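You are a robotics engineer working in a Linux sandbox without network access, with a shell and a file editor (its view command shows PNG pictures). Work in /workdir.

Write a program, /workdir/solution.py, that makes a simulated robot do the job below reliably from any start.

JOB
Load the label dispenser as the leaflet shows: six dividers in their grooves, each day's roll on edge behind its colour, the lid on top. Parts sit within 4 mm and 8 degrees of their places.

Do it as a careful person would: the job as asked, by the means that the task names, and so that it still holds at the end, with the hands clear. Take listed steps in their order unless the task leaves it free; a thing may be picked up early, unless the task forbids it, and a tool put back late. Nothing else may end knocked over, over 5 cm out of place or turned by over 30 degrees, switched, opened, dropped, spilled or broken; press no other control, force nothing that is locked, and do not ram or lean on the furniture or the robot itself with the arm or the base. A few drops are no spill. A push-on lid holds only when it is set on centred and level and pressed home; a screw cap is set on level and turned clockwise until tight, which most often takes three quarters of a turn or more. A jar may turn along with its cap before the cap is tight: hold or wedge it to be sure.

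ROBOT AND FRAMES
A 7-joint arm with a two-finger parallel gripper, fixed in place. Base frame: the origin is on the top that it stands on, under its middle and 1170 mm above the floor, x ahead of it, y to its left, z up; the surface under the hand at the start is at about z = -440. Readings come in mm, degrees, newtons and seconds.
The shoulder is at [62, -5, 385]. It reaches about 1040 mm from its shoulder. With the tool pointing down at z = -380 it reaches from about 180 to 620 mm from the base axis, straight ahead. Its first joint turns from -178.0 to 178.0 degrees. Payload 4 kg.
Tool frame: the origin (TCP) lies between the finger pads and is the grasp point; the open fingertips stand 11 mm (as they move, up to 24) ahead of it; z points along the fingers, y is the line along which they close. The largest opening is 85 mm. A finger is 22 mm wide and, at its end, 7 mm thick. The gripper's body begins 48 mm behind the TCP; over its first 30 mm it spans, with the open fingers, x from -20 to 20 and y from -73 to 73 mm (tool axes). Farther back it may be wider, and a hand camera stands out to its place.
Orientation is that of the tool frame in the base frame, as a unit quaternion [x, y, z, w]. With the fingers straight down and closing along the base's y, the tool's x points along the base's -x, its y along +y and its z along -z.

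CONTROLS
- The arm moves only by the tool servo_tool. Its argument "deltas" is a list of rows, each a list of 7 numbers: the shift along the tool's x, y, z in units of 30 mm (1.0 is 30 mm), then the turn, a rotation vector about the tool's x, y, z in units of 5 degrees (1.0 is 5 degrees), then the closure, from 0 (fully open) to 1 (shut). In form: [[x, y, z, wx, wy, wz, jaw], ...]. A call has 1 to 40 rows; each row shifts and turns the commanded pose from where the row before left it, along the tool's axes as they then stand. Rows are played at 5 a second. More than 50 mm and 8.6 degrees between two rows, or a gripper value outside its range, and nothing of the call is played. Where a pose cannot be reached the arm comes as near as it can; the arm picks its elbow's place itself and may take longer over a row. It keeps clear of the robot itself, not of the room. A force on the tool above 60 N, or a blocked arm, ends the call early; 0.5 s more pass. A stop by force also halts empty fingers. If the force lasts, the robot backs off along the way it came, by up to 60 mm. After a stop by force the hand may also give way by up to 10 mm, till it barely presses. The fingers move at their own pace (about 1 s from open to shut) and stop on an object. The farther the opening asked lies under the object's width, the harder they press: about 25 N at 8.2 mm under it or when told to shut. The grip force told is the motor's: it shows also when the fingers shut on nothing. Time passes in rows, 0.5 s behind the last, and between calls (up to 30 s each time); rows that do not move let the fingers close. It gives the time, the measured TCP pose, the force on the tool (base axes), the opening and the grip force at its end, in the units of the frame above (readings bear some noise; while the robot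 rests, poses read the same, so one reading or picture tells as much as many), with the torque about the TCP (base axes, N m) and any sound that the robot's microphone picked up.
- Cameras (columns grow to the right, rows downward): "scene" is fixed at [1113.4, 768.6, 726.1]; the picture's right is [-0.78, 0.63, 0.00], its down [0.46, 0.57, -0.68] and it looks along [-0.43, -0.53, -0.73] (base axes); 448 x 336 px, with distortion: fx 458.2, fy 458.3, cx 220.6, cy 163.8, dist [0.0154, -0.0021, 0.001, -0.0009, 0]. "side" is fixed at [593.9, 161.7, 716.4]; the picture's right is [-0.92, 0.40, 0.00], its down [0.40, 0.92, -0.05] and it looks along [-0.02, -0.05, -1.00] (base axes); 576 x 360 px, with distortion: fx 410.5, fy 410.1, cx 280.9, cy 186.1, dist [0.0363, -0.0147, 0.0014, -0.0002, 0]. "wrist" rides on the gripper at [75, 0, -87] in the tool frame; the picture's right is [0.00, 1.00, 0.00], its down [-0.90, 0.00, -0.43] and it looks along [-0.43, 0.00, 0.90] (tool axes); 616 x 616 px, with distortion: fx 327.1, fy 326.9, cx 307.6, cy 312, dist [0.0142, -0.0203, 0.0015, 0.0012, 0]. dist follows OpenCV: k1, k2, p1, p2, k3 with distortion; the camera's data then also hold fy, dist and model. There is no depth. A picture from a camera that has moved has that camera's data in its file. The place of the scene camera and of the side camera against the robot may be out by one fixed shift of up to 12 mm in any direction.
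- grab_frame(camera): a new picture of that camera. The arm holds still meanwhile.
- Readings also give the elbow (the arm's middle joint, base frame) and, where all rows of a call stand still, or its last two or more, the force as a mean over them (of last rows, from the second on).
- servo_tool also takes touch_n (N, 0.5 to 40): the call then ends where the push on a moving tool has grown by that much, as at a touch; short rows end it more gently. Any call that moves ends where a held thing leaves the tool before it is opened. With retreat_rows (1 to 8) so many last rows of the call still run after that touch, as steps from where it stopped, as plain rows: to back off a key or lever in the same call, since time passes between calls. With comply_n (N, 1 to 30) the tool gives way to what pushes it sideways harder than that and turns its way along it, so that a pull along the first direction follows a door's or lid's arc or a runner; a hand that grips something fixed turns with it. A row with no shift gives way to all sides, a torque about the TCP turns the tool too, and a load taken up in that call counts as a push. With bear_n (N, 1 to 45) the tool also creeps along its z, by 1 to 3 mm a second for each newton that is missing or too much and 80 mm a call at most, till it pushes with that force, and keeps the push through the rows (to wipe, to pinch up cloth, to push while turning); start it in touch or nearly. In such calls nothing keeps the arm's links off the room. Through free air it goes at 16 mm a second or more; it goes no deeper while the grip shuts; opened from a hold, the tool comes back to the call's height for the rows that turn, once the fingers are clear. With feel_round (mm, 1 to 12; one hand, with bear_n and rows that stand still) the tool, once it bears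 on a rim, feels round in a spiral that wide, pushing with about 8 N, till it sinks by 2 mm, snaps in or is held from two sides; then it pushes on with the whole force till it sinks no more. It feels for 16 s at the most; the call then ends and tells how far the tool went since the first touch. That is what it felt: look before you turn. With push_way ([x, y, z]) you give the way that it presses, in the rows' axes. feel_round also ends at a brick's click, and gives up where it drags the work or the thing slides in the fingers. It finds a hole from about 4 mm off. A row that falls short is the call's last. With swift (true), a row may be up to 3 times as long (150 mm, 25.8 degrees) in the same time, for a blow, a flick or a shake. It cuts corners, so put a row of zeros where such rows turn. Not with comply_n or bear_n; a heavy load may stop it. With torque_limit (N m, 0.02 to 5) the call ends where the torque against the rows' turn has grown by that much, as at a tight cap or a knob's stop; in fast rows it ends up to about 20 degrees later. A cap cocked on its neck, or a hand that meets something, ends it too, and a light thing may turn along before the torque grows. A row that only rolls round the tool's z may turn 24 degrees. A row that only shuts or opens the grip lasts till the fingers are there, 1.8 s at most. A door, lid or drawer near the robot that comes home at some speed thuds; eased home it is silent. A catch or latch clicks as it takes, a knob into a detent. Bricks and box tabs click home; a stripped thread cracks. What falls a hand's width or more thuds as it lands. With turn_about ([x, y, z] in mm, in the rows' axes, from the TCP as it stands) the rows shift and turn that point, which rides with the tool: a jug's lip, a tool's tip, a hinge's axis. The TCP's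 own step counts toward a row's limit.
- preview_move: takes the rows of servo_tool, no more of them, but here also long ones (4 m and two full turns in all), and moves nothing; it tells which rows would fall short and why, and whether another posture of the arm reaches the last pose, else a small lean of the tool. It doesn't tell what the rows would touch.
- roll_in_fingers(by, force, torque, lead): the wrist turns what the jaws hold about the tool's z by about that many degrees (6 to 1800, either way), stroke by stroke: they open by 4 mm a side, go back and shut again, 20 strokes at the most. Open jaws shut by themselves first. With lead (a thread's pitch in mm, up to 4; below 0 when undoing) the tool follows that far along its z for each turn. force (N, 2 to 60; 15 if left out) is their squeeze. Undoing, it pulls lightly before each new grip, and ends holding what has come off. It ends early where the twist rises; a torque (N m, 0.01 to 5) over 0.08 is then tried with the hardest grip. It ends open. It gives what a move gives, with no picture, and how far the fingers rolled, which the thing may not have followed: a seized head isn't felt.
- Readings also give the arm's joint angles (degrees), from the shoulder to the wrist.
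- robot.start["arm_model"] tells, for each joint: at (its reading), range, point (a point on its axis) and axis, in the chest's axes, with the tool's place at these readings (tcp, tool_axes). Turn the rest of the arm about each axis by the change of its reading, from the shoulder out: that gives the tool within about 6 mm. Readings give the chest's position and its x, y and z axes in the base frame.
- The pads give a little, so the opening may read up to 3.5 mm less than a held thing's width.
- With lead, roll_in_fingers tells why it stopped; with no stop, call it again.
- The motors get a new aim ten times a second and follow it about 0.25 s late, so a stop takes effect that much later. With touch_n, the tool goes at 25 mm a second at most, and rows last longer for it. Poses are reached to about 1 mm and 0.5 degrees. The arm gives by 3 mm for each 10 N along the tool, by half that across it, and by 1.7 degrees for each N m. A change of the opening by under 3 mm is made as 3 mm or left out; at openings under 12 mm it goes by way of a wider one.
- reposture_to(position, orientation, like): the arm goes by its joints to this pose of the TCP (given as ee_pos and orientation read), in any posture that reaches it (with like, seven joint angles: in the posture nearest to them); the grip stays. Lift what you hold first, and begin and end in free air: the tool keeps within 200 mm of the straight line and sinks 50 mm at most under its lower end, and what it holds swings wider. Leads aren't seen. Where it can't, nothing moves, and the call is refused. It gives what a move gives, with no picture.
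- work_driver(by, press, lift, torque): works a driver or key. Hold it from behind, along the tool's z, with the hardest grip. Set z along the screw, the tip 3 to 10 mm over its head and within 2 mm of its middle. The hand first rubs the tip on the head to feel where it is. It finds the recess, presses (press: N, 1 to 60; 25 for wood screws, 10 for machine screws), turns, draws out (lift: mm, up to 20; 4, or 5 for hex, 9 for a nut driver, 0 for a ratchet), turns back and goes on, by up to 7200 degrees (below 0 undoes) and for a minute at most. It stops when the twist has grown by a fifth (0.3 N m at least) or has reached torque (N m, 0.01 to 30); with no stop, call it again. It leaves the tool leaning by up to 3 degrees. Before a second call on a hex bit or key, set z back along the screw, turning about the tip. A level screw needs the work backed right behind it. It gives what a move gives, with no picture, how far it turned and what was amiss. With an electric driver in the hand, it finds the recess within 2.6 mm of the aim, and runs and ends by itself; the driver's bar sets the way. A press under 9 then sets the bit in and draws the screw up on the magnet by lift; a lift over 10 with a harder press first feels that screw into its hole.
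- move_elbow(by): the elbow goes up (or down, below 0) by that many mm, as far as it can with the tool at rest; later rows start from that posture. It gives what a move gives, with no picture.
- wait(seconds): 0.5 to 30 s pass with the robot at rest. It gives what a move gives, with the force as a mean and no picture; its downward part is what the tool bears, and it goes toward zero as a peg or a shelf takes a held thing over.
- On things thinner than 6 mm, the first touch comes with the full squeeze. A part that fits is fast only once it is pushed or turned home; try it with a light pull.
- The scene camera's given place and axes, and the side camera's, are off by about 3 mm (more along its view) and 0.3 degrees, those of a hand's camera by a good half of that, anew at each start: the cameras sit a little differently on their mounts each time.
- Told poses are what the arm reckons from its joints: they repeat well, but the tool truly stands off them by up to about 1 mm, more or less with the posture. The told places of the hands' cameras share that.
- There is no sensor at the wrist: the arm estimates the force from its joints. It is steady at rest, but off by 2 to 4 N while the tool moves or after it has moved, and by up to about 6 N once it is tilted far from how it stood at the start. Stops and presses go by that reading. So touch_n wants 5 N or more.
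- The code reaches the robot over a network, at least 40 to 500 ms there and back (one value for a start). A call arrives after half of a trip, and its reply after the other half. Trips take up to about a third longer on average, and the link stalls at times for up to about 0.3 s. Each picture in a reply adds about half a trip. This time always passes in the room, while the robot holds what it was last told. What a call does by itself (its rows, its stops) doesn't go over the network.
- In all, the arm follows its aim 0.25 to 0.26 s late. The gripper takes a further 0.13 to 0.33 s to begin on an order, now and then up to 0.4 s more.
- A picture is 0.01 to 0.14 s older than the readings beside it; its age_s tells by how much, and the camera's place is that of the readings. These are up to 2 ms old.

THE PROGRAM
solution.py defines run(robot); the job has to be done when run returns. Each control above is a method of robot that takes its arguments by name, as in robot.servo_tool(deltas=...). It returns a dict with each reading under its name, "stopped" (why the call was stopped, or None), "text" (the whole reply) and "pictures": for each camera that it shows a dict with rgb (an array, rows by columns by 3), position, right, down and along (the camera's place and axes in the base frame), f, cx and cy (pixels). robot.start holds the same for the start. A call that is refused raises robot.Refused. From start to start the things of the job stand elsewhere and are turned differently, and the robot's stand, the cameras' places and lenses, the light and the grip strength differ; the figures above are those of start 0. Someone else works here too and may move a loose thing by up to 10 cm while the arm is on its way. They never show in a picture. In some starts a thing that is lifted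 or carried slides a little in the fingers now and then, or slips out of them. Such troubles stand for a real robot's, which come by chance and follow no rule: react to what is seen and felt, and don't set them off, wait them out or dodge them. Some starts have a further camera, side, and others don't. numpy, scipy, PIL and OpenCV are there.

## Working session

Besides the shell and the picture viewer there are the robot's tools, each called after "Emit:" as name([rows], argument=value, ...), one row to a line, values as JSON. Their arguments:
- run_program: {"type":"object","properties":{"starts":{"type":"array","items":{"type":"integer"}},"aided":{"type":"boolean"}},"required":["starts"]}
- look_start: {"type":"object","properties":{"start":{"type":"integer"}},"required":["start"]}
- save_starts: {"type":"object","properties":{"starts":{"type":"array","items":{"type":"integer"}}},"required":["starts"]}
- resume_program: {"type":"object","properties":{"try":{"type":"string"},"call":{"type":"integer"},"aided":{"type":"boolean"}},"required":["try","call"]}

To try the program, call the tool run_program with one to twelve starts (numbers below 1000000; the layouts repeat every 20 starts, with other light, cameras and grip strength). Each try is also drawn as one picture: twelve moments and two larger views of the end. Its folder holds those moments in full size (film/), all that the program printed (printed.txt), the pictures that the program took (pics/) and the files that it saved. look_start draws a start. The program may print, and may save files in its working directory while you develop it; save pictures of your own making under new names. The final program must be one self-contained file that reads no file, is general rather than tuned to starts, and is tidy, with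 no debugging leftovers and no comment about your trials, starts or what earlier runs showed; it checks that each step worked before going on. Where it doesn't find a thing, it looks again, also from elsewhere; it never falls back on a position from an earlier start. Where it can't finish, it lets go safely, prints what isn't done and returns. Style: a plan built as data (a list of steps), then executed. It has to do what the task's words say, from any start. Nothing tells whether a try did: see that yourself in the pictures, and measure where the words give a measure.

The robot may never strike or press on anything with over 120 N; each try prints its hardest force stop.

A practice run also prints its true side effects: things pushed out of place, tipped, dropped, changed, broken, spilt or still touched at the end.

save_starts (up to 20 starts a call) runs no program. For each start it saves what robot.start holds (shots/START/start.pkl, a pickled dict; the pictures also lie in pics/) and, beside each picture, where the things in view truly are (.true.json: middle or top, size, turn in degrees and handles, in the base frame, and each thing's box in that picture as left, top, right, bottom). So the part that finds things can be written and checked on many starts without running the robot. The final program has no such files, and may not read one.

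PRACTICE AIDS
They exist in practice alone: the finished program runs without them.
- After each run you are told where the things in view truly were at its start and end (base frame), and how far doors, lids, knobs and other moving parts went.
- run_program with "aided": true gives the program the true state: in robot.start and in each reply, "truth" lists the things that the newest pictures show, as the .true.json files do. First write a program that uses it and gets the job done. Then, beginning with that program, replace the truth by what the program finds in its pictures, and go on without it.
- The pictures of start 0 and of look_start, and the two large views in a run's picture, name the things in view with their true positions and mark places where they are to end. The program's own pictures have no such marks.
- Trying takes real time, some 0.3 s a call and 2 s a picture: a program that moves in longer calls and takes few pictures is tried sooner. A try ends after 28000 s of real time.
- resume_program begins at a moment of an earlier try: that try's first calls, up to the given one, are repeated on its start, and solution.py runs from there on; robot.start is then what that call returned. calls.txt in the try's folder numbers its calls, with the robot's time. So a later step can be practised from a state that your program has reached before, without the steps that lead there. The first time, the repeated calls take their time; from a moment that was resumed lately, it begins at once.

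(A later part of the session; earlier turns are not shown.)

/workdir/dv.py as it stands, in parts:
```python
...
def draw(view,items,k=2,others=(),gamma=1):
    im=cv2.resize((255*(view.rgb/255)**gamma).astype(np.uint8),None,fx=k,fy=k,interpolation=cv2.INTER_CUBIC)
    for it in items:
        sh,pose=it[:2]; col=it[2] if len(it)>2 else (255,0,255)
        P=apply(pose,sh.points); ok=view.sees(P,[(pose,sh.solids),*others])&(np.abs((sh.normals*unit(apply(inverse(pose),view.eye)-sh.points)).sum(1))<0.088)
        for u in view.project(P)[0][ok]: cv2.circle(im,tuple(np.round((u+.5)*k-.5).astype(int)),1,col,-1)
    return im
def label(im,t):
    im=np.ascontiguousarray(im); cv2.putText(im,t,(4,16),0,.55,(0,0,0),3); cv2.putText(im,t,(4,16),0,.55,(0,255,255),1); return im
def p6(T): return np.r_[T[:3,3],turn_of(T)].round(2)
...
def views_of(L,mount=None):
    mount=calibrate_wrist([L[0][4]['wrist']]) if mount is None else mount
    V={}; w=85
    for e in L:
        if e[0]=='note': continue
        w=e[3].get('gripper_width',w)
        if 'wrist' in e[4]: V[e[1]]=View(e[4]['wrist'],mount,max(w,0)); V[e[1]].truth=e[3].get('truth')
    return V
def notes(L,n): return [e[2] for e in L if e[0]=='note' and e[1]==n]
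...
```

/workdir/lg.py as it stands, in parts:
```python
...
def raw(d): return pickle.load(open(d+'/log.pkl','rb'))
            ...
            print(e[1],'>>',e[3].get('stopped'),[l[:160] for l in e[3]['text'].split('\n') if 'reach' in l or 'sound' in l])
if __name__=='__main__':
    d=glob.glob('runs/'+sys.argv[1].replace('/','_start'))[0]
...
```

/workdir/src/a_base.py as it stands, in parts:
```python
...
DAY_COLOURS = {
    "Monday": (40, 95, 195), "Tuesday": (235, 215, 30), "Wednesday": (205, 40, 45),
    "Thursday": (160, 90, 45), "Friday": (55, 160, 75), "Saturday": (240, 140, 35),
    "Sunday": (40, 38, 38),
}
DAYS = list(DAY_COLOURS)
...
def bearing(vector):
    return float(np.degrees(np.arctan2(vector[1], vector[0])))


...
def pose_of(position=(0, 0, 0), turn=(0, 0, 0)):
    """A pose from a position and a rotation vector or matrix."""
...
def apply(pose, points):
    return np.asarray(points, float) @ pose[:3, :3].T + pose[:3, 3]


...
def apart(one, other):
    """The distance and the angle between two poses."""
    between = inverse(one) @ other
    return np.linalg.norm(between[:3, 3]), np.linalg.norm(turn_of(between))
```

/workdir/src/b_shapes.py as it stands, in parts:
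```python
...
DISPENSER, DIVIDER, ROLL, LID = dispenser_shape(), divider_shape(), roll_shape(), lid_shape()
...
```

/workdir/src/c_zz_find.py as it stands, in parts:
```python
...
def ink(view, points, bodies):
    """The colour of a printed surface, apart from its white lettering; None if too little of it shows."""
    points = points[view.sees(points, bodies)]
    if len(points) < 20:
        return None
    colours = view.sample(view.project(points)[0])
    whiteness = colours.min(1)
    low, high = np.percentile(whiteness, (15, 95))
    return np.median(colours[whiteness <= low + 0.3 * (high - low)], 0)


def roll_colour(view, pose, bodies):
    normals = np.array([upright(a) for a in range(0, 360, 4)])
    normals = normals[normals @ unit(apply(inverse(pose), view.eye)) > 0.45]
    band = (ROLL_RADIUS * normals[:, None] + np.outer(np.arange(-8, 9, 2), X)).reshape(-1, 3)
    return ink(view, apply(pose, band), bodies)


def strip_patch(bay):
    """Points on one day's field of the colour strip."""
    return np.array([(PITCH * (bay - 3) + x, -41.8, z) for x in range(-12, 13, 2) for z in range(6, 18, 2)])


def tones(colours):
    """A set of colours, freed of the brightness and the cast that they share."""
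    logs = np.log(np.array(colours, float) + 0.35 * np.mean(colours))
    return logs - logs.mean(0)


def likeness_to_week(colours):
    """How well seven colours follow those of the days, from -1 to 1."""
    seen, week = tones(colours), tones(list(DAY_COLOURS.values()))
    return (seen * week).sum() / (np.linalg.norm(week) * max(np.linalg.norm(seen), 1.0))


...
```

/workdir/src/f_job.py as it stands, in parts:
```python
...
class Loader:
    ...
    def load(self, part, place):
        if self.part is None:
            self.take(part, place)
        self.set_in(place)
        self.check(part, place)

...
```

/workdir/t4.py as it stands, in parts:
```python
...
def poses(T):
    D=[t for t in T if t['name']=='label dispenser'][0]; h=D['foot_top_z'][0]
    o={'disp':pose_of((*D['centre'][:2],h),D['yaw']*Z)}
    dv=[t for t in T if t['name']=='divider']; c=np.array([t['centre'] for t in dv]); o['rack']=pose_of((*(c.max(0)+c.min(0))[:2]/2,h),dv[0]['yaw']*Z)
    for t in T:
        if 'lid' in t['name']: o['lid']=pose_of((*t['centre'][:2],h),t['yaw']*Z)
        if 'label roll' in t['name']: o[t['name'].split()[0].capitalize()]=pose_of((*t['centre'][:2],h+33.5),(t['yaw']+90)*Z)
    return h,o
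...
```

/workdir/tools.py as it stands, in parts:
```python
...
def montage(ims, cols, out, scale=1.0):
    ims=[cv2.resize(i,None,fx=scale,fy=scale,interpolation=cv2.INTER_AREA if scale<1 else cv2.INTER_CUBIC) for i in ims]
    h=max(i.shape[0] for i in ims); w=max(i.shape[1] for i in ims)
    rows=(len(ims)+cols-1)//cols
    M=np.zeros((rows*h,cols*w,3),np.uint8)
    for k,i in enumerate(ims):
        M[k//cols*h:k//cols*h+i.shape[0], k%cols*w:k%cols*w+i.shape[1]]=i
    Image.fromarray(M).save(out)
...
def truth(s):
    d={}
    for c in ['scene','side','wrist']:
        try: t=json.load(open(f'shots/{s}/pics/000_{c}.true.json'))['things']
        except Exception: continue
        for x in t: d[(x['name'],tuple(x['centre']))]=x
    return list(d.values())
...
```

Emit:
run_program(starts=[14,19,22,31], aided=true)

```text
start 14: the program ran to its end; ended at 537 s after 293 calls; force stops 0; side effects: none; picture: runs/008_start14/film.png
truly, at the start (base frame, mm): label dispenser middle [585.0, 74.0, -405.0], turned 94.0 degrees; divider middle [483.0, 258.0, -404.0], turned 70.0 degrees; divider middle [494.0, 289.0, -404.0], turned 70.0 degrees; divider middle [505.0, 320.0, -404.0], turned 70.0 degrees; divider middle [516.0, 351.0, -404.0], turned 70.0 degrees; divider middle [528.0, 382.0, -404.0], turned 70.0 degrees; divider middle [539.0, 413.0, -404.0], turned 70.0 degrees; monday label roll middle [554.0, -116.0, -406.0], turned 3.0 degrees; tuesday label roll middle [560.0, -228.0, -406.0], turned 3.0 degrees; wednesday label roll middle [467.0, -149.0, -406.0], turned 3.0 degrees; thursday label roll middle [646.0, -195.0, -406.0], turned 3.0 degrees; friday label roll middle [557.0, -172.0, -406.0], turned 3.0 degrees;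 saturday label roll middle [470.0, -205.0, -406.0], turned 3.0 degrees; sunday label roll middle [643.0, -139.0, -406.0], turned 3.0 degrees; dispenser lid middle [466.0, 63.0, -422.0], turned 87.0 degrees
truly, at the end (base frame, mm): label dispenser middle [584.0, 74.0, -405.0], turned 95.0 degrees; divider middle [591.0, -6.0, -405.0], turned 95.0 degrees; divider middle [588.0, 26.0, -405.0], turned 95.0 degrees; divider middle [586.0, 58.0, -405.0], turned 95.0 degrees; divider middle [583.0, 90.0, -405.0], turned 94.0 degrees; divider middle [580.0, 122.0, -405.0], turned 95.0 degrees; divider middle [577.0, 154.0, -405.0], turned 95.0 degrees; monday label roll middle [592.0, -23.0, -407.0], turned 5.0 degrees; tuesday label roll middle [589.0, 9.0, -408.0], turned 5.0 degrees; wednesday label roll middle [587.0, 41.0, -407.0], turned 4.0 degrees; thursday label roll middle [584.0, 73.0, -407.0], turned 4.0 degrees; friday label roll middle [581.0, 105.0, -407.0], turned 4.0 degrees; saturday label roll middle [579.0, 136.0, -407.0], turned 4.0 degrees; sunday label roll middle [576.0, 169.0, -408.0], turned -176.0 degrees; dispenser lid middle [585.0, 73.0, -362.0], turned 95.0 degrees; leaflet middle [292.0, 72.0, -307.0], turned 90.0 degrees

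start 19: the program ran to its end; ended at 689 s after 408 calls; force stops 0; side effects: none; picture: runs/008_start19/film.png
truly, at the start (base frame, mm): label dispenser middle [245.0, -200.0, 35.0], turned -78.0 degrees; divider middle [222.0, -369.0, 36.0], turned -112.0 degrees; divider middle [210.0, -399.0, 36.0], turned -112.0 degrees; divider middle [198.0, -430.0, 36.0], turned -112.0 degrees; divider middle [185.0, -461.0, 36.0], turned -112.0 degrees; divider middle [173.0, -491.0, 36.0], turned -112.0 degrees; divider middle [161.0, -522.0, 36.0], turned -112.0 degrees; monday label roll middle [293.0, -9.0, 34.0], turned -178.0 degrees; tuesday label roll middle [289.0, 102.0, 34.0], turned -178.0 degrees; wednesday label roll middle [380.0, 22.0, 34.0], turned -178.0 degrees; thursday label roll middle [202.0, 71.0, 34.0], turned -178.0 degrees; friday label roll middle [291.0, 46.0, 34.0], turned -178.0 degrees; saturday label roll middle [378.0, 78.0, 34.0], turned -178.0 degrees; sunday label roll middle [204.0, 15.0, 34.0], turned -178.0 degrees; dispenser lid middle [377.0, -206.0, 18.0], turned -91.0 degrees; divider holder middle [192.0, -445.0, 9.0], turned -112.0 degrees
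truly, at the end (base frame, mm): label dispenser middle [250.0, -198.0, 35.0], turned -77.0 degrees; divider middle [233.0, -120.0, 35.0], turned -77.0 degrees; divider middle [240.0, -151.0, 35.0], turned -77.0 degrees; divider middle [246.0, -182.0, 35.0], turned -77.0 degrees; divider middle [254.0, -213.0, 35.0], turned -77.0 degrees; divider middle [261.0, -245.0, 35.0], turned -77.0 degrees; divider middle [268.0, -276.0, 35.0], turned -77.0 degrees; monday label roll middle [229.0, -105.0, 32.0], turned 13.0 degrees; tuesday label roll middle [264.0, -261.0, 32.0], turned 13.0 degrees; wednesday label roll middle [243.0, -166.0, 33.0], turned 13.0 degrees; thursday label roll middle [250.0, -198.0, 33.0], turned 13.0 degrees; friday label roll middle [257.0, -230.0, 32.0], turned 13.0 degrees; saturday label roll middle [236.0, -135.0, 33.0], turned -167.0 degrees; sunday label roll middle [271.0, -292.0, 32.0], turned 12.0 degrees; dispenser lid middle [251.0, -199.0, 78.0], turned -77.0 degrees; divider holder middle [192.0, -444.0, 9.0], turned -112.0 degrees
To stand divider 1 in its groove: the divider does not go in.

start 22: the program ran to its end; ended at 556 s after 300 calls; force stops 0; side effects: none; picture: runs/008_start22/film.png
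truly, at the start (base frame, mm): label dispenser middle [623.0, 63.0, -405.0], turned 92.0 degrees; divider middle [588.0, 259.0, -404.0], turned 126.0 degrees; divider middle [569.0, 286.0, -404.0], turned 126.0 degrees; divider middle [550.0, 313.0, -404.0], turned 126.0 degrees; divider middle [530.0, 340.0, -404.0], turned 126.0 degrees; divider middle [511.0, 366.0, -404.0], turned 126.0 degrees; divider middle [492.0, 393.0, -404.0], turned 126.0 degrees; monday label roll middle [524.0, -107.0, -406.0], turned 2.0 degrees; tuesday label roll middle [527.0, -219.0, -406.0], turned 2.0 degrees; wednesday label roll middle [437.0, -137.0, -406.0], turned 2.0 degrees; thursday label roll middle [614.0, -188.0, -406.0], turned 2.0 degrees; friday label roll middle [526.0, -163.0, -406.0], turned 2.0 degrees; saturday label roll middle [438.0, -193.0, -406.0], turned 2.0 degrees; sunday label roll middle [613.0, -132.0, -406.0], turned 2.0 degrees; dispenser lid middle [478.0, 78.0, -422.0], turned 94.0 degrees; syrup pump middle [5.0, 410.0, 15.0], slid to -0.0 (shut 0.0, open 35.0)
truly, at the end (base frame, mm): label dispenser middle [623.0, 62.0, -405.0], turned 93.0 degrees; divider middle [626.0, -18.0, -405.0], turned 93.0 degrees; divider middle [625.0, 14.0, -405.0], turned 93.0 degrees; divider middle [624.0, 46.0, -405.0], turned 93.0 degrees; divider middle [622.0, 78.0, -405.0], turned 92.0 degrees; divider middle [621.0, 110.0, -405.0], turned 92.0 degrees; divider middle [620.0, 142.0, -405.0], turned 92.0 degrees; monday label roll middle [627.0, -35.0, -407.0], turned 2.0 degrees; tuesday label roll middle [625.0, -3.0, -407.0], turned 3.0 degrees; wednesday label roll middle [624.0, 30.0, -408.0], turned 3.0 degrees; thursday label roll middle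 [622.0, 61.0, -407.0], turned 3.0 degrees; friday label roll middle [622.0, 93.0, -407.0], turned -178.0 degrees; saturday label roll middle [620.0, 125.0, -408.0], turned 3.0 degrees; sunday label roll middle [618.0, 157.0, -407.0], turned 2.0 degrees; dispenser lid middle [623.0, 62.0, -362.0], turned 93.0 degrees; divider holder middle [539.0, 327.0, -431.0], turned 126.0 degrees
truly, parts that move: syrup pump slides from 0 (shut) to 35 (open) mm: -0 at the start, -0 to -0 on the way, -0 at the end

start 31: the program ran to its end; ended at 3103 s after 1451 calls; force stops 0; side effects: none; picture: runs/008_start31/film.png
truly, at the start (base frame, mm): label dispenser middle [253.0, -215.0, 35.0], turned -96.0 degrees; divider middle [154.0, -363.0, 36.0], turned -87.0 degrees; divider middle [156.0, -396.0, 36.0], turned -87.0 degrees; divider middle [158.0, -429.0, 36.0], turned -87.0 degrees; divider middle [159.0, -462.0, 36.0], turned -87.0 degrees; divider middle [161.0, -495.0, 36.0], turned -87.0 degrees; divider middle [163.0, -528.0, 36.0], turned -87.0 degrees; monday label roll middle [307.0, -29.0, 34.0], turned 179.0 degrees; tuesday label roll middle [309.0, 83.0, 34.0], turned 179.0 degrees; wednesday label roll middle [396.0, -2.0, 34.0], turned 179.0 degrees; thursday label roll middle [221.0, 56.0, 34.0], turned 179.0 degrees; friday label roll middle [308.0, 27.0, 34.0], turned 179.0 degrees; saturday label roll middle [397.0, 54.0, 34.0], turned 179.0 degrees; sunday label roll middle [220.0, 0.0, 34.0], turned 179.0 degrees; dispenser lid middle [395.0, -289.0, 18.0], turned -88.0 degrees; leaflet middle [558.0, -210.0, 133.0], turned -90.0 degrees
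truly, at the end (base frame, mm): label dispenser middle [256.0, -215.0, 35.0], turned -95.0 degrees; divider middle [254.0, -151.0, 20.0], turned 15.0 degrees; divider middle [156.0, -392.0, 36.0], turned -86.0 degrees; divider middle [257.0, -199.0, 35.0], turned -95.0 degrees; divider middle [254.0, -230.0, 35.0], turned -95.0 degrees; divider middle [252.0, -263.0, 35.0], turned -95.0 degrees; divider middle [249.0, -294.0, 35.0], turned -95.0 degrees; monday label roll middle [276.0, -122.0, 41.0], turned -162.0 degrees; tuesday label roll middle [250.0, -278.0, 32.0], turned -5.0 degrees; wednesday label roll middle [396.0, -1.0, 33.0], turned 179.0 degrees; thursday label roll middle [256.0, -215.0, 33.0], turned -5.0 degrees; friday label roll middle [253.0, -246.0, 33.0], turned 175.0 degrees; saturday label roll middle [396.0, 51.0, 33.0], turned 0.0 degrees; sunday label roll middle [247.0, -311.0, 33.0], turned 174.0 degrees; dispenser lid middle [256.0, -215.0, 78.0], turned -95.0 degrees; divider holder middle [158.0, -441.0, 9.0], turned -87.0 degrees
To stand divider 1 in its groove: the arm stopped: stopped in row 16: the held thing left the tool; the commanded pose is now the measured one.
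To stand divider 2 in its groove: the divider does not go in.
To stand divider 2 in its groove: the divider does not go in.
To stand divider 2 in its groove: the divider does not go in.
To stand divider 2 in its groove: the divider does not go in.
To stand divider 2 in its groove: the divider does not go in.
To stand the Monday roll in its bay: the Monday roll does not go in.
To stand the Monday roll in its bay: the Monday roll does not go in.
To stand the Monday roll in its bay: the Monday roll does not sit in its place.
To stand the Monday roll in its bay: the Monday roll is not where it was.
To stand the Monday roll in its bay: the Monday roll is not where it was.
To stand the Tuesday roll in its bay: the Tuesday roll does not go in.
To stand the Tuesday roll in its bay: the Tuesday roll does not go in.
To stand the Tuesday roll in its bay: the Tuesday roll does not go in.
To stand the Tuesday roll in its bay: the Tuesday roll does not go in.
To stand the Tuesday roll in its bay: the Tuesday roll does not go in.
To stand the Wednesday roll in its bay: the Wednesday roll does not go in.
To stand the Wednesday roll in its bay: the Wednesday roll does not go in.
To stand the Wednesday roll in its bay: the Wednesday roll does not go in.
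To stand the Wednesday roll in its bay: the Wednesday roll does not go in.
To stand the Wednesday roll in its bay: the Wednesday roll does not go in.
```

```bash
cd /workdir && for r in 008/14 008/19 008/22 008/31; do python lg.py $r 0 30 rolls,week,strip | cut -c1-125; done; python -c "
from lg import *
ims=[]
for d in sorted(glob.glob('runs/00[78]_*')):
    L=load(d); V=views_of(L)
    n=[e[1] for e in L if e[0]=='note' and e[2][0]=='rolls'][0]
    ims.append(label(V[n].rgb.astype(np.uint8)[:460],d))
montage(ims,3,'v/a.png',1)"
```

```text
7 strip [[24, 22, 30] [74, 47, 6] [69, 28, 17] [49, 29, 16] [44, 46, 22] [102, 48, 25] [47, 36, 23]] 0.72
9 rolls [[165, 97, 50] [54, 49, 46] [160, 136, 27] [88, 193, 98] [82, 128, 210] [227, 121, 35] [223, 74, 68]] [[646.5, -192.8
9 week 0.92
7 strip [[77, 64, 45] [75, 63, 44] [76, 62, 44] [72, 60, 42] [71, 58, 39] [67, 54, 36] [63, 51, 34]] 0.08
9 strip [[12, 17, 41] [51, 32, 2] [65, 18, 15] [35, 22, 16] [15, 47, 19] [112, 54, 26] [23, 19, 11]] 0.81
11 rolls [[151, 90, 53] [49, 48, 50] [169, 144, 27] [66, 184, 90] [53, 126, 227] [251, 171, 54] [237, 63, 67]] [[202.3, 71.8,
11 week 0.96
7 strip [[32, 27, 32] [87, 55, 11] [89, 36, 24] [67, 44, 25] [57, 59, 29] [136, 67, 35] [65, 48, 33]] 0.64
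9 rolls [[166, 89, 45] [54, 49, 46] [176, 153, 31] [93, 206, 109] [72, 137, 228] [243, 126, 48] [237, 50, 48]] [[613.8, -188.
9 week 0.94
7 strip [[87, 76, 46] [92, 79, 51] [88, 76, 49] [82, 71, 45] [77, 67, 43] [72, 64, 40] [66, 57, 35]] 0.11
9 strip [[21, 25, 33] [52, 34, 1] [69, 24, 11] [40, 22, 5] [19, 46, 9] [117, 48, 13] [27, 21, 10]] 0.82
11 rolls [[126, 81, 46] [39, 42, 39] [138, 127, 15] [60, 171, 79] [48, 110, 220] [250, 174, 51] [240, 73, 70]] [[219.4, 57.4,
11 week 0.92
25 >> stopped in row 16: the held thing left the tool; the commanded pose is now the measured one []
```

View /workdir/v/a.png

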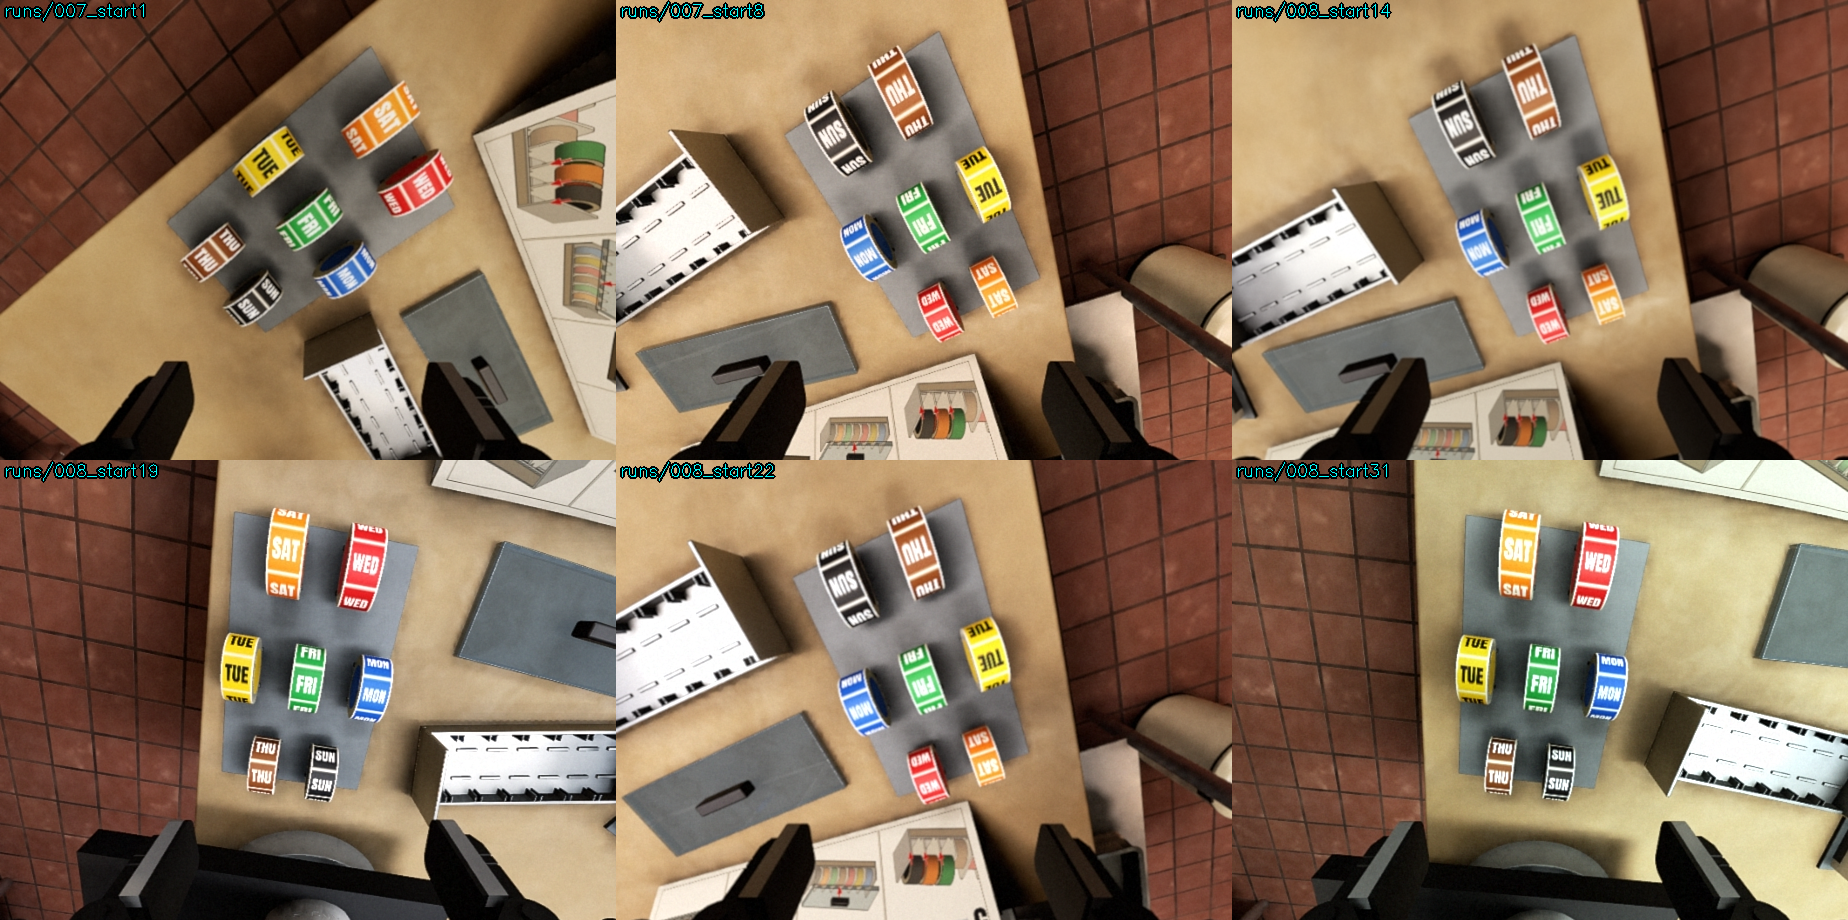

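```bash
cd /workdir && python - <<'E'
s=open('src/c_zz_find.py').read()
s=s.replace('''    whiteness = colours.min(1)
    low, high = np.percentile(whiteness, (15, 95))
    return np.median(colours[whiteness <= low + 0.3 * (high - low)], 0)
''','''    purity = colours.max(1) - 2 * colours.min(1)
    return np.median(colours[purity >= np.percentile(purity, 65)], 0)
''').replace("apart from its white lettering","apart from its lettering")
open('src/c_zz_find.py','w').write(s)
E
cat > t9.py <<'E'
from lg import *
from t4 import poses
import itertools
PERMS=np.array(list(itertools.permutations(range(7))))
allc=[]
for d in sorted(glob.glob('runs/00[7-9]_*')+glob.glob('runs/01*')):
    L=load(d); V=views_of(L); s=int(d.split('start')[1])%20; h,P=poses(truth(s))
    e=[e for e in L if e[0]=='note' and e[2][0]=='rolls'][0]; ps=e[2][2]
    ps=[min(ps,key=lambda p:apart(p,P[k])[0]) for k in DAYS]
    C=np.array([roll_colour(V[e[1]],p,[(q,ROLL.solids) for q in ps if q is not p]) for p in ps]); allc.append(C)
    M=((tones(C)[:,None]-tones(list(DAY_COLOURS.values())))**2).sum(2); c=M[np.arange(7),PERMS].sum(1); k=1+np.argmin(c[1:])
    st=[]
    for e in L:
        if e[0]=='note' and e[2][0]=='strip fit' and len(st)<2:
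            st.append(round(float(likeness_to_week([ink(V[e[1]],apply(e[2][1][1],strip_patch(b)),[]) for b in range(7)])),2))
    print(d[5:],C.round().astype(int).tolist(),f'{likeness_to_week(C):.3f} cost {c[0]:.2f} next {c[k]:.2f}',np.flatnonzero(PERMS[k]!=np.arange(7)),st)
print(np.mean(allc,0).round())
E
python t9.py
```

```text
007_start1 [[44, 94, 178], [215, 182, 20], [217, 48, 41], [125, 65, 33], [50, 151, 60], [230, 137, 35], [36, 30, 25]] 0.985 cost 0.14 next 0.34 [1 5] [0.1, 0.85]
007_start8 [[60, 116, 203], [253, 229, 34], [239, 54, 47], [173, 90, 41], [85, 199, 98], [247, 139, 48], [48, 40, 35]] 0.985 cost 0.15 next 0.46 [1 5] [0.76, -0.01]
008_start14 [[64, 125, 210], [242, 217, 36], [227, 75, 70], [170, 97, 49], [86, 193, 97], [236, 124, 35], [51, 45, 43]] 0.974 cost 0.29 next 0.56 [2 3] [0.77]
008_start19 [[46, 117, 227], [251, 222, 34], [237, 42, 45], [152, 89, 51], [52, 183, 83], [252, 167, 45], [44, 41, 42]] 0.995 cost 0.05 next 0.24 [1 5] [0.08, 0.87]
008_start22 [[66, 134, 225], [252, 228, 32], [237, 50, 50], [166, 88, 43], [87, 206, 107], [244, 131, 52], [51, 46, 44]] 0.976 cost 0.23 next 0.57 [1 5] [0.62]
008_start31 [[39, 108, 221], [226, 206, 30], [241, 52, 48], [124, 74, 41], [52, 169, 75], [251, 174, 43], [31, 34, 33]] 0.983 cost 0.17 next 0.30 [1 5] [0.11, 0.88]
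[[ 53. 116. 211.]
 [240. 214.  31.]
 [233.  54.  50.]
 [152.  84.  43.]
 [ 69. 183.  87.]
 [243. 145.  43.]
 [ 44.  40.  37.]]
```

```bash
cd /workdir && python lg.py 008/31 14 60 | cut -c1-170; python lg.py 008/19 14 100 held,seat,part,refine | cut -c1-150; python -c "
from lg import *
L=load('runs/008_start31'); V=views_of(L)
print([ (e[1],e[3]['text'][:400]) for e in L if e[0]=='servo_tool' and e[1]==25])
print([t for t in V[26].truth if t['name']=='divider'][0])
ims=[label(V[k].rgb.astype(np.uint8)[:460],str(k)) for k in sorted(V) if 20<k<31]
L=load('runs/008_start19'); V=views_of(L)
ims+=[label(V[k].rgb.astype(np.uint8)[:460],'19/'+str(k)) for k in sorted(V) if 24<k<36]
montage(ims[:6],3,'v/a.png',1)"
```

```text
15 find rack <0.75 n1121 [158.6, -444.2, -1.3, -87.1]>
15 step stand divider 1 in its groove
16 grip divider 19.79 12.00 [0, 6, 0] [1, 6, 0] 77.92 27.38
18 track rack <0.79 n840 [157.5, -445.1, -1.4, -87.0]> <0.79 n840 [157.5, -445.2, -1.4, -87.0]>
20 track rack <0.79 n760 [157.7, -444.9, -1.4, -87.0]> <0.79 n760 [157.7, -444.9, -1.4, -87.0]>
20 part divider <0.82 n281 [153.0, -362.8, 34.6, -87.0]> <0.88 n116 [153.0, -362.8, 34.6, -87.0]>
22 down 0.55
23 gripped 2.90
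25 >> stopped in row 16: the held thing left the tool; the commanded pose is now the measured one []
25 TROUBLE the arm stopped: stopped in row 16: the held thing left the tool; the commanded pose is now the measured one
29 step stand divider 2 in its groove
30 grip divider 16.93 9.00 [0, 3, 0] [0, 3, 0] 79.29 33.79
32 track rack <0.77 n906 [157.4, -445.1, -1.6, -87.0]> <0.76 n906 [157.4, -445.0, -1.6, -87.0]>
34 track rack <0.78 n817 [157.7, -445.0, -1.3, -86.9]> <0.77 n817 [157.7, -445.0, -1.3, -87.0]>
34 part divider <0.84 n281 [154.8, -395.7, 34.6, -87.0]> <0.92 n116 [154.8, -395.7, 34.6, -87.0]>
36 down 0.45
37 gripped 2.90
40 held divider [0.0, -0.5, 0.2, 0.0, 0.0, 0.0] [257.2, -165.8, 131.6, -0.2, 0.2, -96.2]
40 track dispenser <0.78 n736 [252.3, -213.9, -1.1, -96.1]> <0.78 n735 [252.3, -213.9, -1.0, -96.1]>
40 refine <0.78 n735 [252.3, -213.8, -1.0, -96.1]>
43 held divider [0.0, -0.4, 0.2, 0.2, -0.0, 0.0] [257.5, -164.6, 71.1, 0.0, -0.0, -96.2]
43 track dispenser <0.79 n617 [252.3, -213.9, -1.0, -96.1]> <0.79 n617 [252.3, -213.8, -1.1, -96.1]>
43 refine <0.79 n617 [252.4, -213.9, -1.0, -96.1]>
45 seat divider [0 0] 14.56 [-0.50 2.20 -0.40]
48 held divider [0.0, -0.0, 0.5, 0.0, 0.0, 0.0] [258.2, -164.5, 71.8, -0.2, 0.2, -95.8]
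48 track dispenser <0.76 n619 [252.3, -214.0, -0.9, -96.0]> <0.76 n619 [252.3, -214.0, -1.0, -96.0]>
48 refine <0.75 n619 [252.3, -214.0, -0.9, -96.1]>
50 seat divider [0 0] 17.66 [0.10 0.70 0.10]
53 held divider [0.0, -0.5, 0.2, 0.0, 0.0, 0.0] [258.0, -165.6, 71.8, -0.1, 0.4, -96.3]
53 track dispenser <0.78 n619 [252.4, -213.8, -0.8, -96.0]> <0.77 n619 [252.3, -213.8, -0.9, -96.0]>
53 refine <0.77 n619 [252.4, -213.8, -0.8, -96.0]>
55 seat divider [0 1.50] 16.46 [-2.80 -0.10 0.60]
58 held divider [0.0, -0.4, 0.2, 0.2, -0.0, 0.0] [256.2, -165.3, 71.9, -0.1, -0.5, -96.3]
58 track dispenser <0.76 n622 [252.5, -214.2, -0.8, -96.0]> <0.76 n622 [252.5, -214.1, -0.9, -96.0]>
58 refine <0.76 n622 [252.5, -214.2, -0.7, -96.0]>
60 seat divider [0 -1.50] 14.95 [-0.90 -0.50 -0.10]
20 part divider <0.80 n281 [222.2, -368.1, 34.6, -111.8]> <0.90 n116 [222.2, -368.2, 34.6, -111.8]>
26 held divider [0.0, -1.1, 0.8, -0.2, -0.0, 0.0] [229.8, -121.8, 131.5, -0.1, 0.0, -78.0]
26 refine <0.87 n666 [245.7, -199.6, -1.6, -77.9]>
29 held divider [0.0, -1.1, 0.5, -0.2, -0.0, 0.0] [229.6, -121.2, 71.0, -0.1, -0.4, -78.1]
29 refine <0.85 n558 [245.5, -199.6, -1.1, -77.9]>
31 seat divider [0 0] 17.22 [-0.90 -0.80 -1.00]
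34 held divider [0.0, -1.6, 0.3, -0.2, -0.0, 0.0] [228.6, -120.7, 70.8, 0.0, 0.3, -77.7]
34 refine <0.86 n556 [245.8, -199.4, -1.1, -77.9]>
36 seat divider [0 0] 17.11 [0.20 -0.10 0.40]
39 held divider [0.0, 0.0, 0.2, 0.0, 0.0, 0.0] [232.7, -119.8, 72.2, 0.3, -0.6, -78.1]
39 refine <0.83 n560 [245.7, -199.3, -1.0, -77.8]>
41 seat divider [0 1.50] 16.34 [-0.80 -0.50 -0.80]
44 held divider [0.0, -0.0, 0.5, 0.0, 0.0, 0.0] [227.6, -120.6, 71.4, 0.1, -0.2, -77.6]
44 refine <0.86 n558 [246.0, -199.3, -1.2, -78.0]>
46 seat divider [0 -1.50] 16.80 [0.10 0.90 0.00]
49 held divider [0.0, -1.5, 0.0, 0.0, 0.0, 0.0] [228.2, -121.7, 70.6, 0.2, 0.0, -78.0]
49 refine <0.87 n560 [245.9, -199.2, -1.2, -77.9]>
51 seat divider [1.20 0] 15.90 [-1.40 1.00 1.30]
54 held divider [0.0, 0.0, 0.2, 0.0, 0.0, 0.0] [231.2, -118.4, 71.1, -0.3, -0.2, -78.0]
54 refine <0.86 n553 [246.0, -199.4, -1.2, -78.0]>
56 seat divider [-1.20 0] 15.88 [1.00 0.50 -1.80]
59 held divider [0.0, 1.0, 0.8, 0.0, 0.0, 0.0] [233.8, -118.9, 71.9, 0.2, 0.0, -78.0]
59 refine <0.83 n553 [246.0, -199.3, -1.1, -78.0]>
61 seat divider [0 3] 17.09 [-1.20 -0.40 0.50]
64 held divider [0.0, 0.0, 0.2, 0.0, 0.0, 0.0] [226.7, -120.6, 70.1, -0.3, -0.1, -78.0]
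64 refine <0.83 n556 [246.1, -199.2, -1.2, -78.2]>
66 seat divider [0 -3] 17.55 [0.50 0.70 0.20]
69 held divider [0.0, -1.5, 0.0, 0.0, 0.0, 0.0] [228.4, -122.8, 70.7, 0.4, -0.3, -78.5]
69 refine <0.86 n563 [246.0, -199.2, -0.9, -78.0]>
71 seat divider [2.50 0] 18.07 [-1.00 -0.70 -0.10]
74 held divider [0.0, 1.0, 0.5, 0.0, 0.0, 0.0] [232.2, -116.9, 72.2, 0.1, 0.2, -78.0]
74 refine <0.85 n542 [246.0, -199.1, -0.9, -78.0]>
76 seat divider [-2.50 0] 17.97 [0.10 -0.40 -0.10]
88 part divider <0.78 n281 [221.7, -367.9, 34.4, -111.7]> <0.89 n116 [221.6, -367.9, 34.5, -111.6]>
94 held divider [0.0, 0.0, -0.2, 0.0, 0.0, 0.0] [229.6, -119.7, 130.7, 0.0, -0.0, -78.0]
94 refine <0.86 n666 [246.1, -199.2, -1.3, -78.1]>
97 held divider [0.0, -0.6, -0.5, -0.2, -0.0, 0.0] [228.8, -120.2, 70.5, -0.2, 0.1, -78.0]
97 refine <0.84 n556 [246.1, -199.3, -1.0, -77.8]>
99 seat divider [0 0] 15.88 [-1.00 0.20 -0.40]
[(25, "time_s: 70.9\nee_pos: [262.9, -135.6, 158.8]\norientation: [0.997, -0.054, -0.053, -0.001]\nwrist_force: [-1.2, -0.8, -1.1]\nmoment: [-0.06, -0.32, 0.04]\ngripper_width: 0.0\nfinger_force: 23.5\njoint angles: [96.7, -68.1, 89.6, 139.0, 69.6, 77.2, -58.5]\nelbow: [117.1, -384.0, 547.9]\njoints allow a turn about the tool's z of: [190.0, -250.0]\nchest position: [-0.0, -0.0, 384.9]\nchest axes: [[1.0, 0.0, 0.0")]
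{'name': 'divider', 'centre': [255.0, -146.0, 28.0], 'size': [3.0, 75.0, 60.0], 'yaw': -99.0, 'tilt': 74, 'foot_top_z': [7.0, 49.0]}
```

View /workdir/v/a.png

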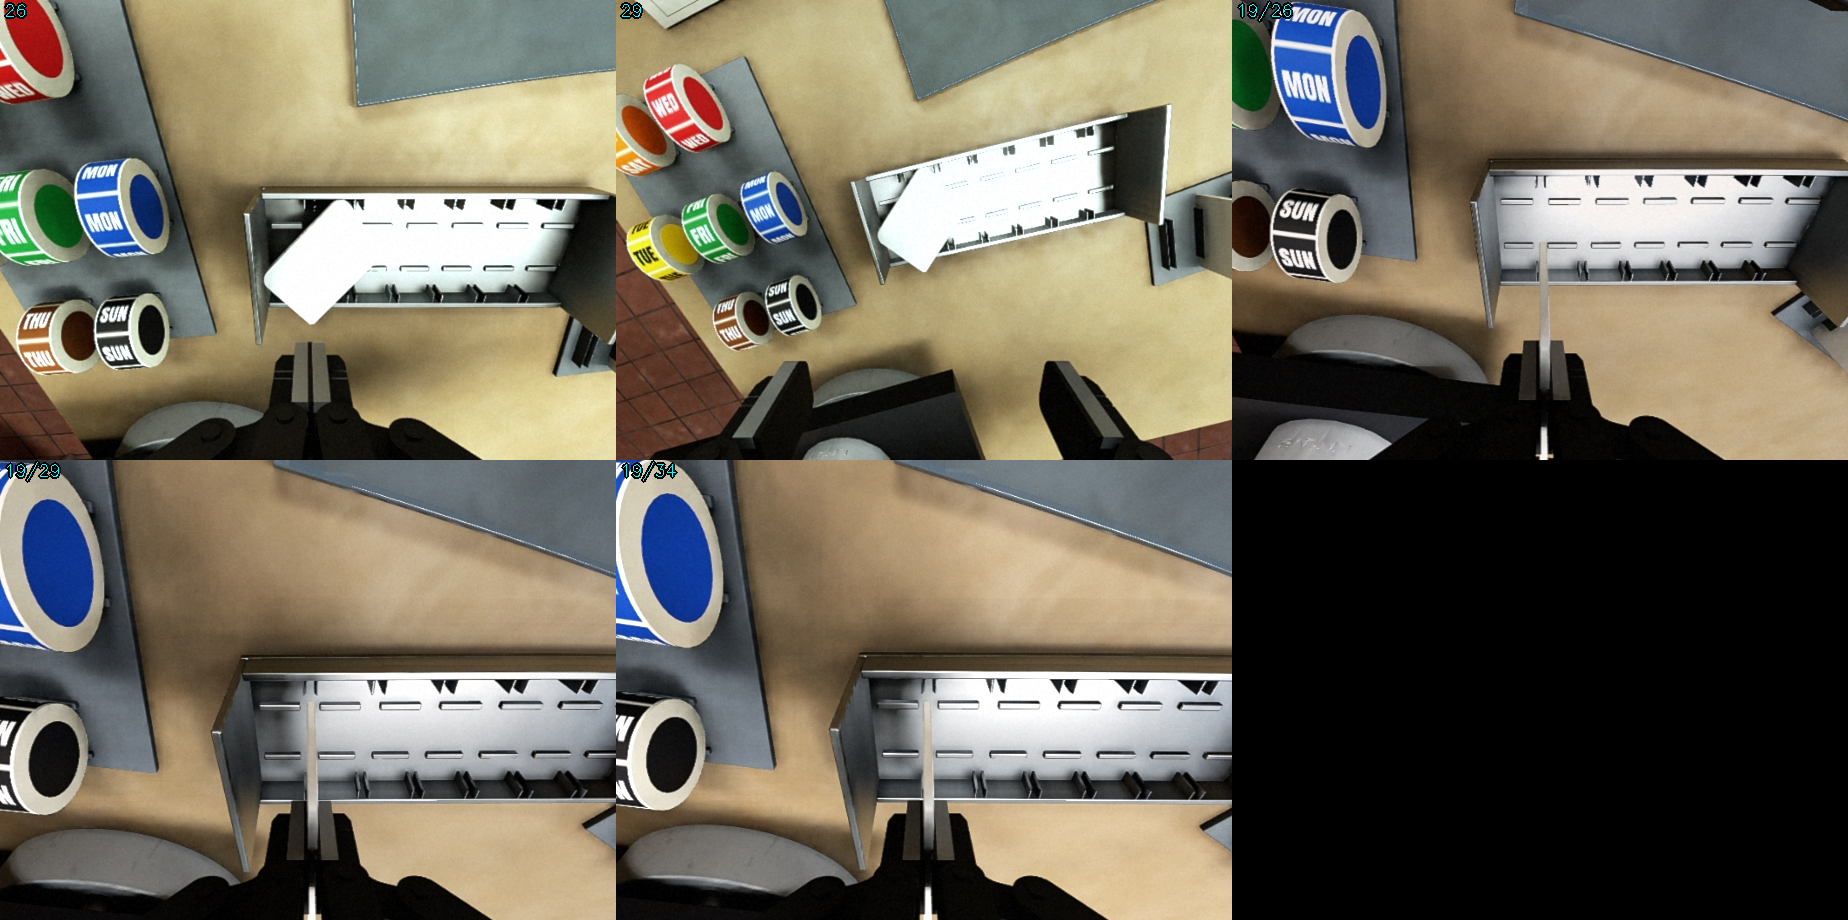

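```bash
cd /workdir && cat > ev2.py <<'E'
from lg import *
def table(d,only=None):
    T=None
    for e in raw(d):
        if e[0]!='note':
            if e[3].get('truth'): T=e[3]['truth']
            if 'ee_pos' in e[3]: st=e[3]
        elif e[2][0]=='held' and e[2][1]=='divider':
            p=e[2][3]; t=min([t for t in T if t['name']=='divider'],key=lambda t:np.linalg.norm(t['centre']-p[:3,3])); D=[t for t in T if t['name']=='label dispenser'][0]
            R=pose_of(turn=bearing(p[:3,0])*Z)[:3,:3]
            herr=R.T@(p[:3,3]-t['centre']); rel=R.T@(np.array(t['centre'])-D['centre']); hm=p6(e[2][2])
            cam=np.sign(R[:,1]@Rotation.from_quat(st['orientation']).as_matrix()[:,0])
        elif e[2][0]=='refine' and T and 'R' in dir():
            derr=R.T@(e[2][1][1][:3,3]-D['centre'])
        elif e[2][0]=='seat' and e[2][1]=='divider':
            yield e[1],e[2][2],e[2][3],hm,herr,derr,cam,t
if __name__=='__main__':
  for a in sys.argv[1:]:
    for d in sorted(glob.glob('runs/'+a.replace('/','_start'))):
      print(d)
      for n,nud,short,hm,herr,derr,cam,t in table(d):
        print(n,nud,f'short {short:.1f} cam{cam:+.0f} meas',hm[1:4].round(1),'part err',herr.round(1),'disp err',derr[:2].round(1),'true off',(nud+derr[:2]-herr[:2]).round(1),t['yaw'],t['tilt'])
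E
python ev2.py 008/19 008/14 008/22 007/8 | cut -c1-150; python -c "
from lg import *
L=load('runs/008_start19'); V=views_of(L); ims=[]
for n in (29,39,59,97):
    p=[a for a in notes(L,n) if a[0]=='held'][0][3]; D=[a for a in notes(L,n) if a[0]=='refine'][0][1][1]
    im=draw(V[n],[(DISPENSER,D,(0,255,0))],5); ims.append(label(im[900:1900,1340:1740],str(n)))
montage(ims,4,'v/a.png',1)"
```

```text
runs/008_start19
31 (0, 0) short 17.2 cam+1 meas [-1.1  0.5 -0.2] part err [ 0.1 -0.4 -1. ] disp err [-0.3  0.5] true off [-0.4  1. ] -78.0 1
36 (0, 0) short 17.1 cam+1 meas [-1.6  0.3 -0.2] part err [-0.4 -0.4 -1.2] disp err [-0.5  0.9] true off [-0.1  1.3] -78.0 0
41 (0, 1.5) short 16.3 cam+1 meas [0.  0.2 0. ] part err [-0.1  0.8 -0.8] disp err [-0.5  0.8] true off [-0.4  1.5] -78.0 1
46 (0, -1.5) short 16.8 cam+1 meas [-0.   0.5  0. ] part err [-0.2  0.7 -1.6] disp err [-0.4  1.1] true off [-0.2 -1. ] -78.0 1
51 (1.2, 0) short 15.9 cam+1 meas [-1.5  0.   0. ] part err [-0.4 -0.7 -1.4] disp err [-0.6  1.1] true off [1.  1.7] -78.0 1
56 (-1.2, 0) short 15.9 cam+1 meas [0.  0.2 0. ] part err [-0.3  1.3 -0.9] disp err [-0.4  1.1] true off [-1.3 -0.1] -78.0 0
61 (0, 3) short 17.1 cam+1 meas [1.  0.8 0. ] part err [-0.7  2.  -1.1] disp err [-0.7  0.1] true off [-0.   1.1] -78.0 1
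66 (0, -3) short 17.6 cam+1 meas [0.  0.2 0. ] part err [-0.2  0.8 -0.9] disp err [-0.8  0.3] true off [-0.6 -3.5] -78.0 0
71 (2.5, 0) short 18.1 cam+1 meas [-1.5  0.   0. ] part err [-0.3 -0.5 -1.3] disp err [-0.8  0.1] true off [2.  0.7] -79.0 1
76 (-2.5, 0) short 18.0 cam+1 meas [1.  0.5 0. ] part err [-0.6  2.4 -0.8] disp err [-0.9  0.2] true off [-2.8 -2.3] -78.0 0
99 (0, 0) short 15.9 cam+1 meas [-0.6 -0.5 -0.2] part err [-1.  -1.  -1.5] disp err [-0.4  1.2] true off [0.6 2.2] -78.0 0
104 (0, 0) short 17.8 cam+1 meas [-0.5 -0.5  0. ] part err [-0.9 -0.9 -1.4] disp err [-0.7  0.3] true off [0.1 1.2] -78.0 0
109 (0, 1.5) short 17.5 cam+1 meas [-0.5 -0.5  0. ] part err [-0.4 -1.1 -1.3] disp err [-0.6  0.5] true off [-0.2  3.1] -79.0 0
114 (0, -1.5) short 0.4 cam+1 meas [-0.5 -0.2  0. ] part err [-0.7 -0.5 -1.1] disp err [-0.9  0.5] true off [-0.1 -0.4] -78.0 0
134 (0, 0) short 15.4 cam+1 meas [-1.6 -0.2 -0.2] part err [-0.6  0.3 -1.1] disp err [-0.7  0.8] true off [-0.2  0.5] -78.0 0
139 (0, 0) short 0.3 cam+1 meas [-1.1  0.3 -0.2] part err [-0.1  0.6 -1.6] disp err [-0.6  0.6] true off [-0.5  0. ] -78.0 0
159 (0, 0) short 15.7 cam+1 meas [-0.5  0.8  0. ] part err [-0.   0.8 -1.4] disp err [-0.7  1. ] true off [-0.7  0.3] -78.0 1
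164 (0, 0) short 17.2 cam+1 meas [-0.6  0.8 -0.2] part err [-0.6  0.5 -1.4] disp err [-0.9  0.9] true off [-0.3  0.4] -79.0 0
169 (0, 1.5) short 16.9 cam+1 meas [-0.5  0.8  0. ] part err [-0.6 -0.  -2. ] disp err [-1.1  1.2] true off [-0.5  2.7] -79.0 1
174 (0, -1.5) short -0.1 cam+1 meas [-0.5  0.8  0. ] part err [ 0.2  0.5 -1.4] disp err [-0.8  1. ] true off [-0.9 -1. ] -79.0 0
194 (0, 0) short 16.1 cam+1 meas [ 0.  -0.2  0. ] part err [-0.2  0.3 -1.2] disp err [-0.5  0.7] true off [-0.3  0.4] -78.0 0
199 (0, 0) short 0.4 cam+1 meas [ 0.  -0.2  0. ] part err [-0.1  0.5 -0.3] disp err [-0.7  0.7] true off [-0.6  0.2] -78.0 0
219 (0, 0) short -0.1 cam+1 meas [-1.1  0.8 -0.2] part err [-0.1  0.5 -1.1] disp err [-0.4  0.8] true off [-0.2  0.4] -78.0 1
239 (0, 0) short 16.9 cam+1 meas [-0.5 -0.8  0. ] part err [-0.1  0.7 -0.7] disp err [-0.2  0.8] true off [-0.1  0.1] -78.0 0
244 (0, 0) short 0.7 cam+1 meas [-0.1 -0.5 -0.2] part err [-0.8  0.4  0.1] disp err [-0.3  0.7] true off [0.5 0.3] -78.0 0
runs/008_start14
29 (0, 0) short 0.6 cam-1 meas [ 0.1 -0.2  0.2] part err [ 0.9  1.9 -1.7] disp err [1. 2.] true off [0.1 0.1] 94.0 0
49 (0, 0) short -0.1 cam-1 meas [ 0.  -1.2  0. ] part err [ 0.9  1.6 -2.5] disp err [1.2 1.4] true off [ 0.4 -0.2] 94.0 0
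69 (0, 0) short 0.8 cam-1 meas [ 0.  -0.2  0. ] part err [ 1.3  1.5 -2.1] disp err [1.2 1.4] true off [-0.2 -0.1] 94.0 0
89 (0, 0) short -0.2 cam-1 meas [ 0.1 -0.3  0.2] part err [ 0.7  0.3 -0.8] disp err [0.1 0.9] true off [-0.6  0.6] 94.0 1
109 (0, 0) short 0.6 cam-1 meas [-0.5  0.5  0. ] part err [ 0.4  1.  -1.3] disp err [0.2 0.8] true off [-0.2 -0.2] 94.0 0
129 (0, 0) short -0.4 cam-1 meas [-0.6 -0.2 -0.2] part err [-0.3 -0.9 -2. ] disp err [0.4 0.1] true off [0.7 1. ] 94.0 0
runs/008_start22
29 (0, 0) short 16.1 cam-1 meas [ 0.  -0.2  0. ] part err [-0.7  1.3 -2. ] disp err [-1.1  1.1] true off [-0.4 -0.1] 92.0 0
34 (0, 0) short 0.6 cam-1 meas [-0.1 -0.2 -0.2] part err [-0.2  1.4 -1.5] disp err [-1.2  0.9] true off [-0.9 -0.5] 92.0 0
54 (0, 0) short 0.5 cam-1 meas [-1.   0.2  0. ] part err [-0.8  0.7 -1.9] disp err [-1.1  0.8] true off [-0.3  0. ] 92.0 0
74 (0, 0) short 0.4 cam-1 meas [-0.6  0.3 -0.2] part err [-0.9  1.3 -1.3] disp err [-1.2  0.7] true off [-0.3 -0.6] 92.0 0
94 (0, 0) short -0.8 cam-1 meas [-0.6  0.  -0.2] part err [-0.   1.3 -1.1] disp err [-1.5  0.4] true off [-1.5 -0.9] 92.0 0
114 (0, 0) short 0.2 cam-1 meas [-0.5 -0.2  0. ] part err [-0.   0.1 -0.4] disp err [-1.   0.4] true off [-0.9  0.3] 92.0 0
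134 (0, 0) short 0.1 cam-1 meas [ 0.1 -0.5  0.2] part err [-0.5 -0.  -1. ] disp err [-1.   0.1] true off [-0.6  0.1] 92.0 0
runs/007_start8
47 (0, 0) short 0.1 cam-1 meas [ 0.5 -0.2  0. ] part err [-0.5 -0.5 -0.7] disp err [ 0.4 -0.8] true off [ 0.9 -0.3] 100.0 0
69 (0, 0) short 16.2 cam-1 meas [0.6 1.  0.2] part err [ 0.3 -0.2 -0.6] disp err [ 0.6 -0.9] true off [ 0.3 -0.7] 100.0 0
74 (0, 0) short 16.0 cam-1 meas [0.6 0.8 0.2] part err [-0.3 -0.4 -1. ] disp err [ 0.4 -0.7] true off [ 0.7 -0.3] 100.0 1
79 (0, 1.5) short 2.3 cam-1 meas [-1.1  2.  -0.2] part err [-0.  -2.3  0.5] disp err [ 0.2 -0.9] true off [0.2 2.9] 100.0 2
99 (0, 0) short -0.7 cam-1 meas [0. 0. 0.] part err [-0.4 -0.1 -1.1] disp err [ 0.2 -1. ] true off [ 0.6 -0.9] 100.0 0
121 (0, 0) short 1.3 cam-1 meas [-1.1  1.3 -0.2] part err [-0.2 -1.6  0.3] disp err [ 0.2 -0.5] true off [0.3 1.1] 100.0 0
143 (0, 0) short 0.2 cam-1 meas [0. 0. 0.] part err [ 0.7 -0.9 -1.2] disp err [ 0.3 -0.4] true off [-0.4  0.5] 100.0 0
163 (0, 0) short -0.7 cam-1 meas [ 0.  -0.2  0. ] part err [ 0.3 -0.  -0.9] disp err [ 0.6 -0.5] true off [ 0.2 -0.5] 100.0 0
```

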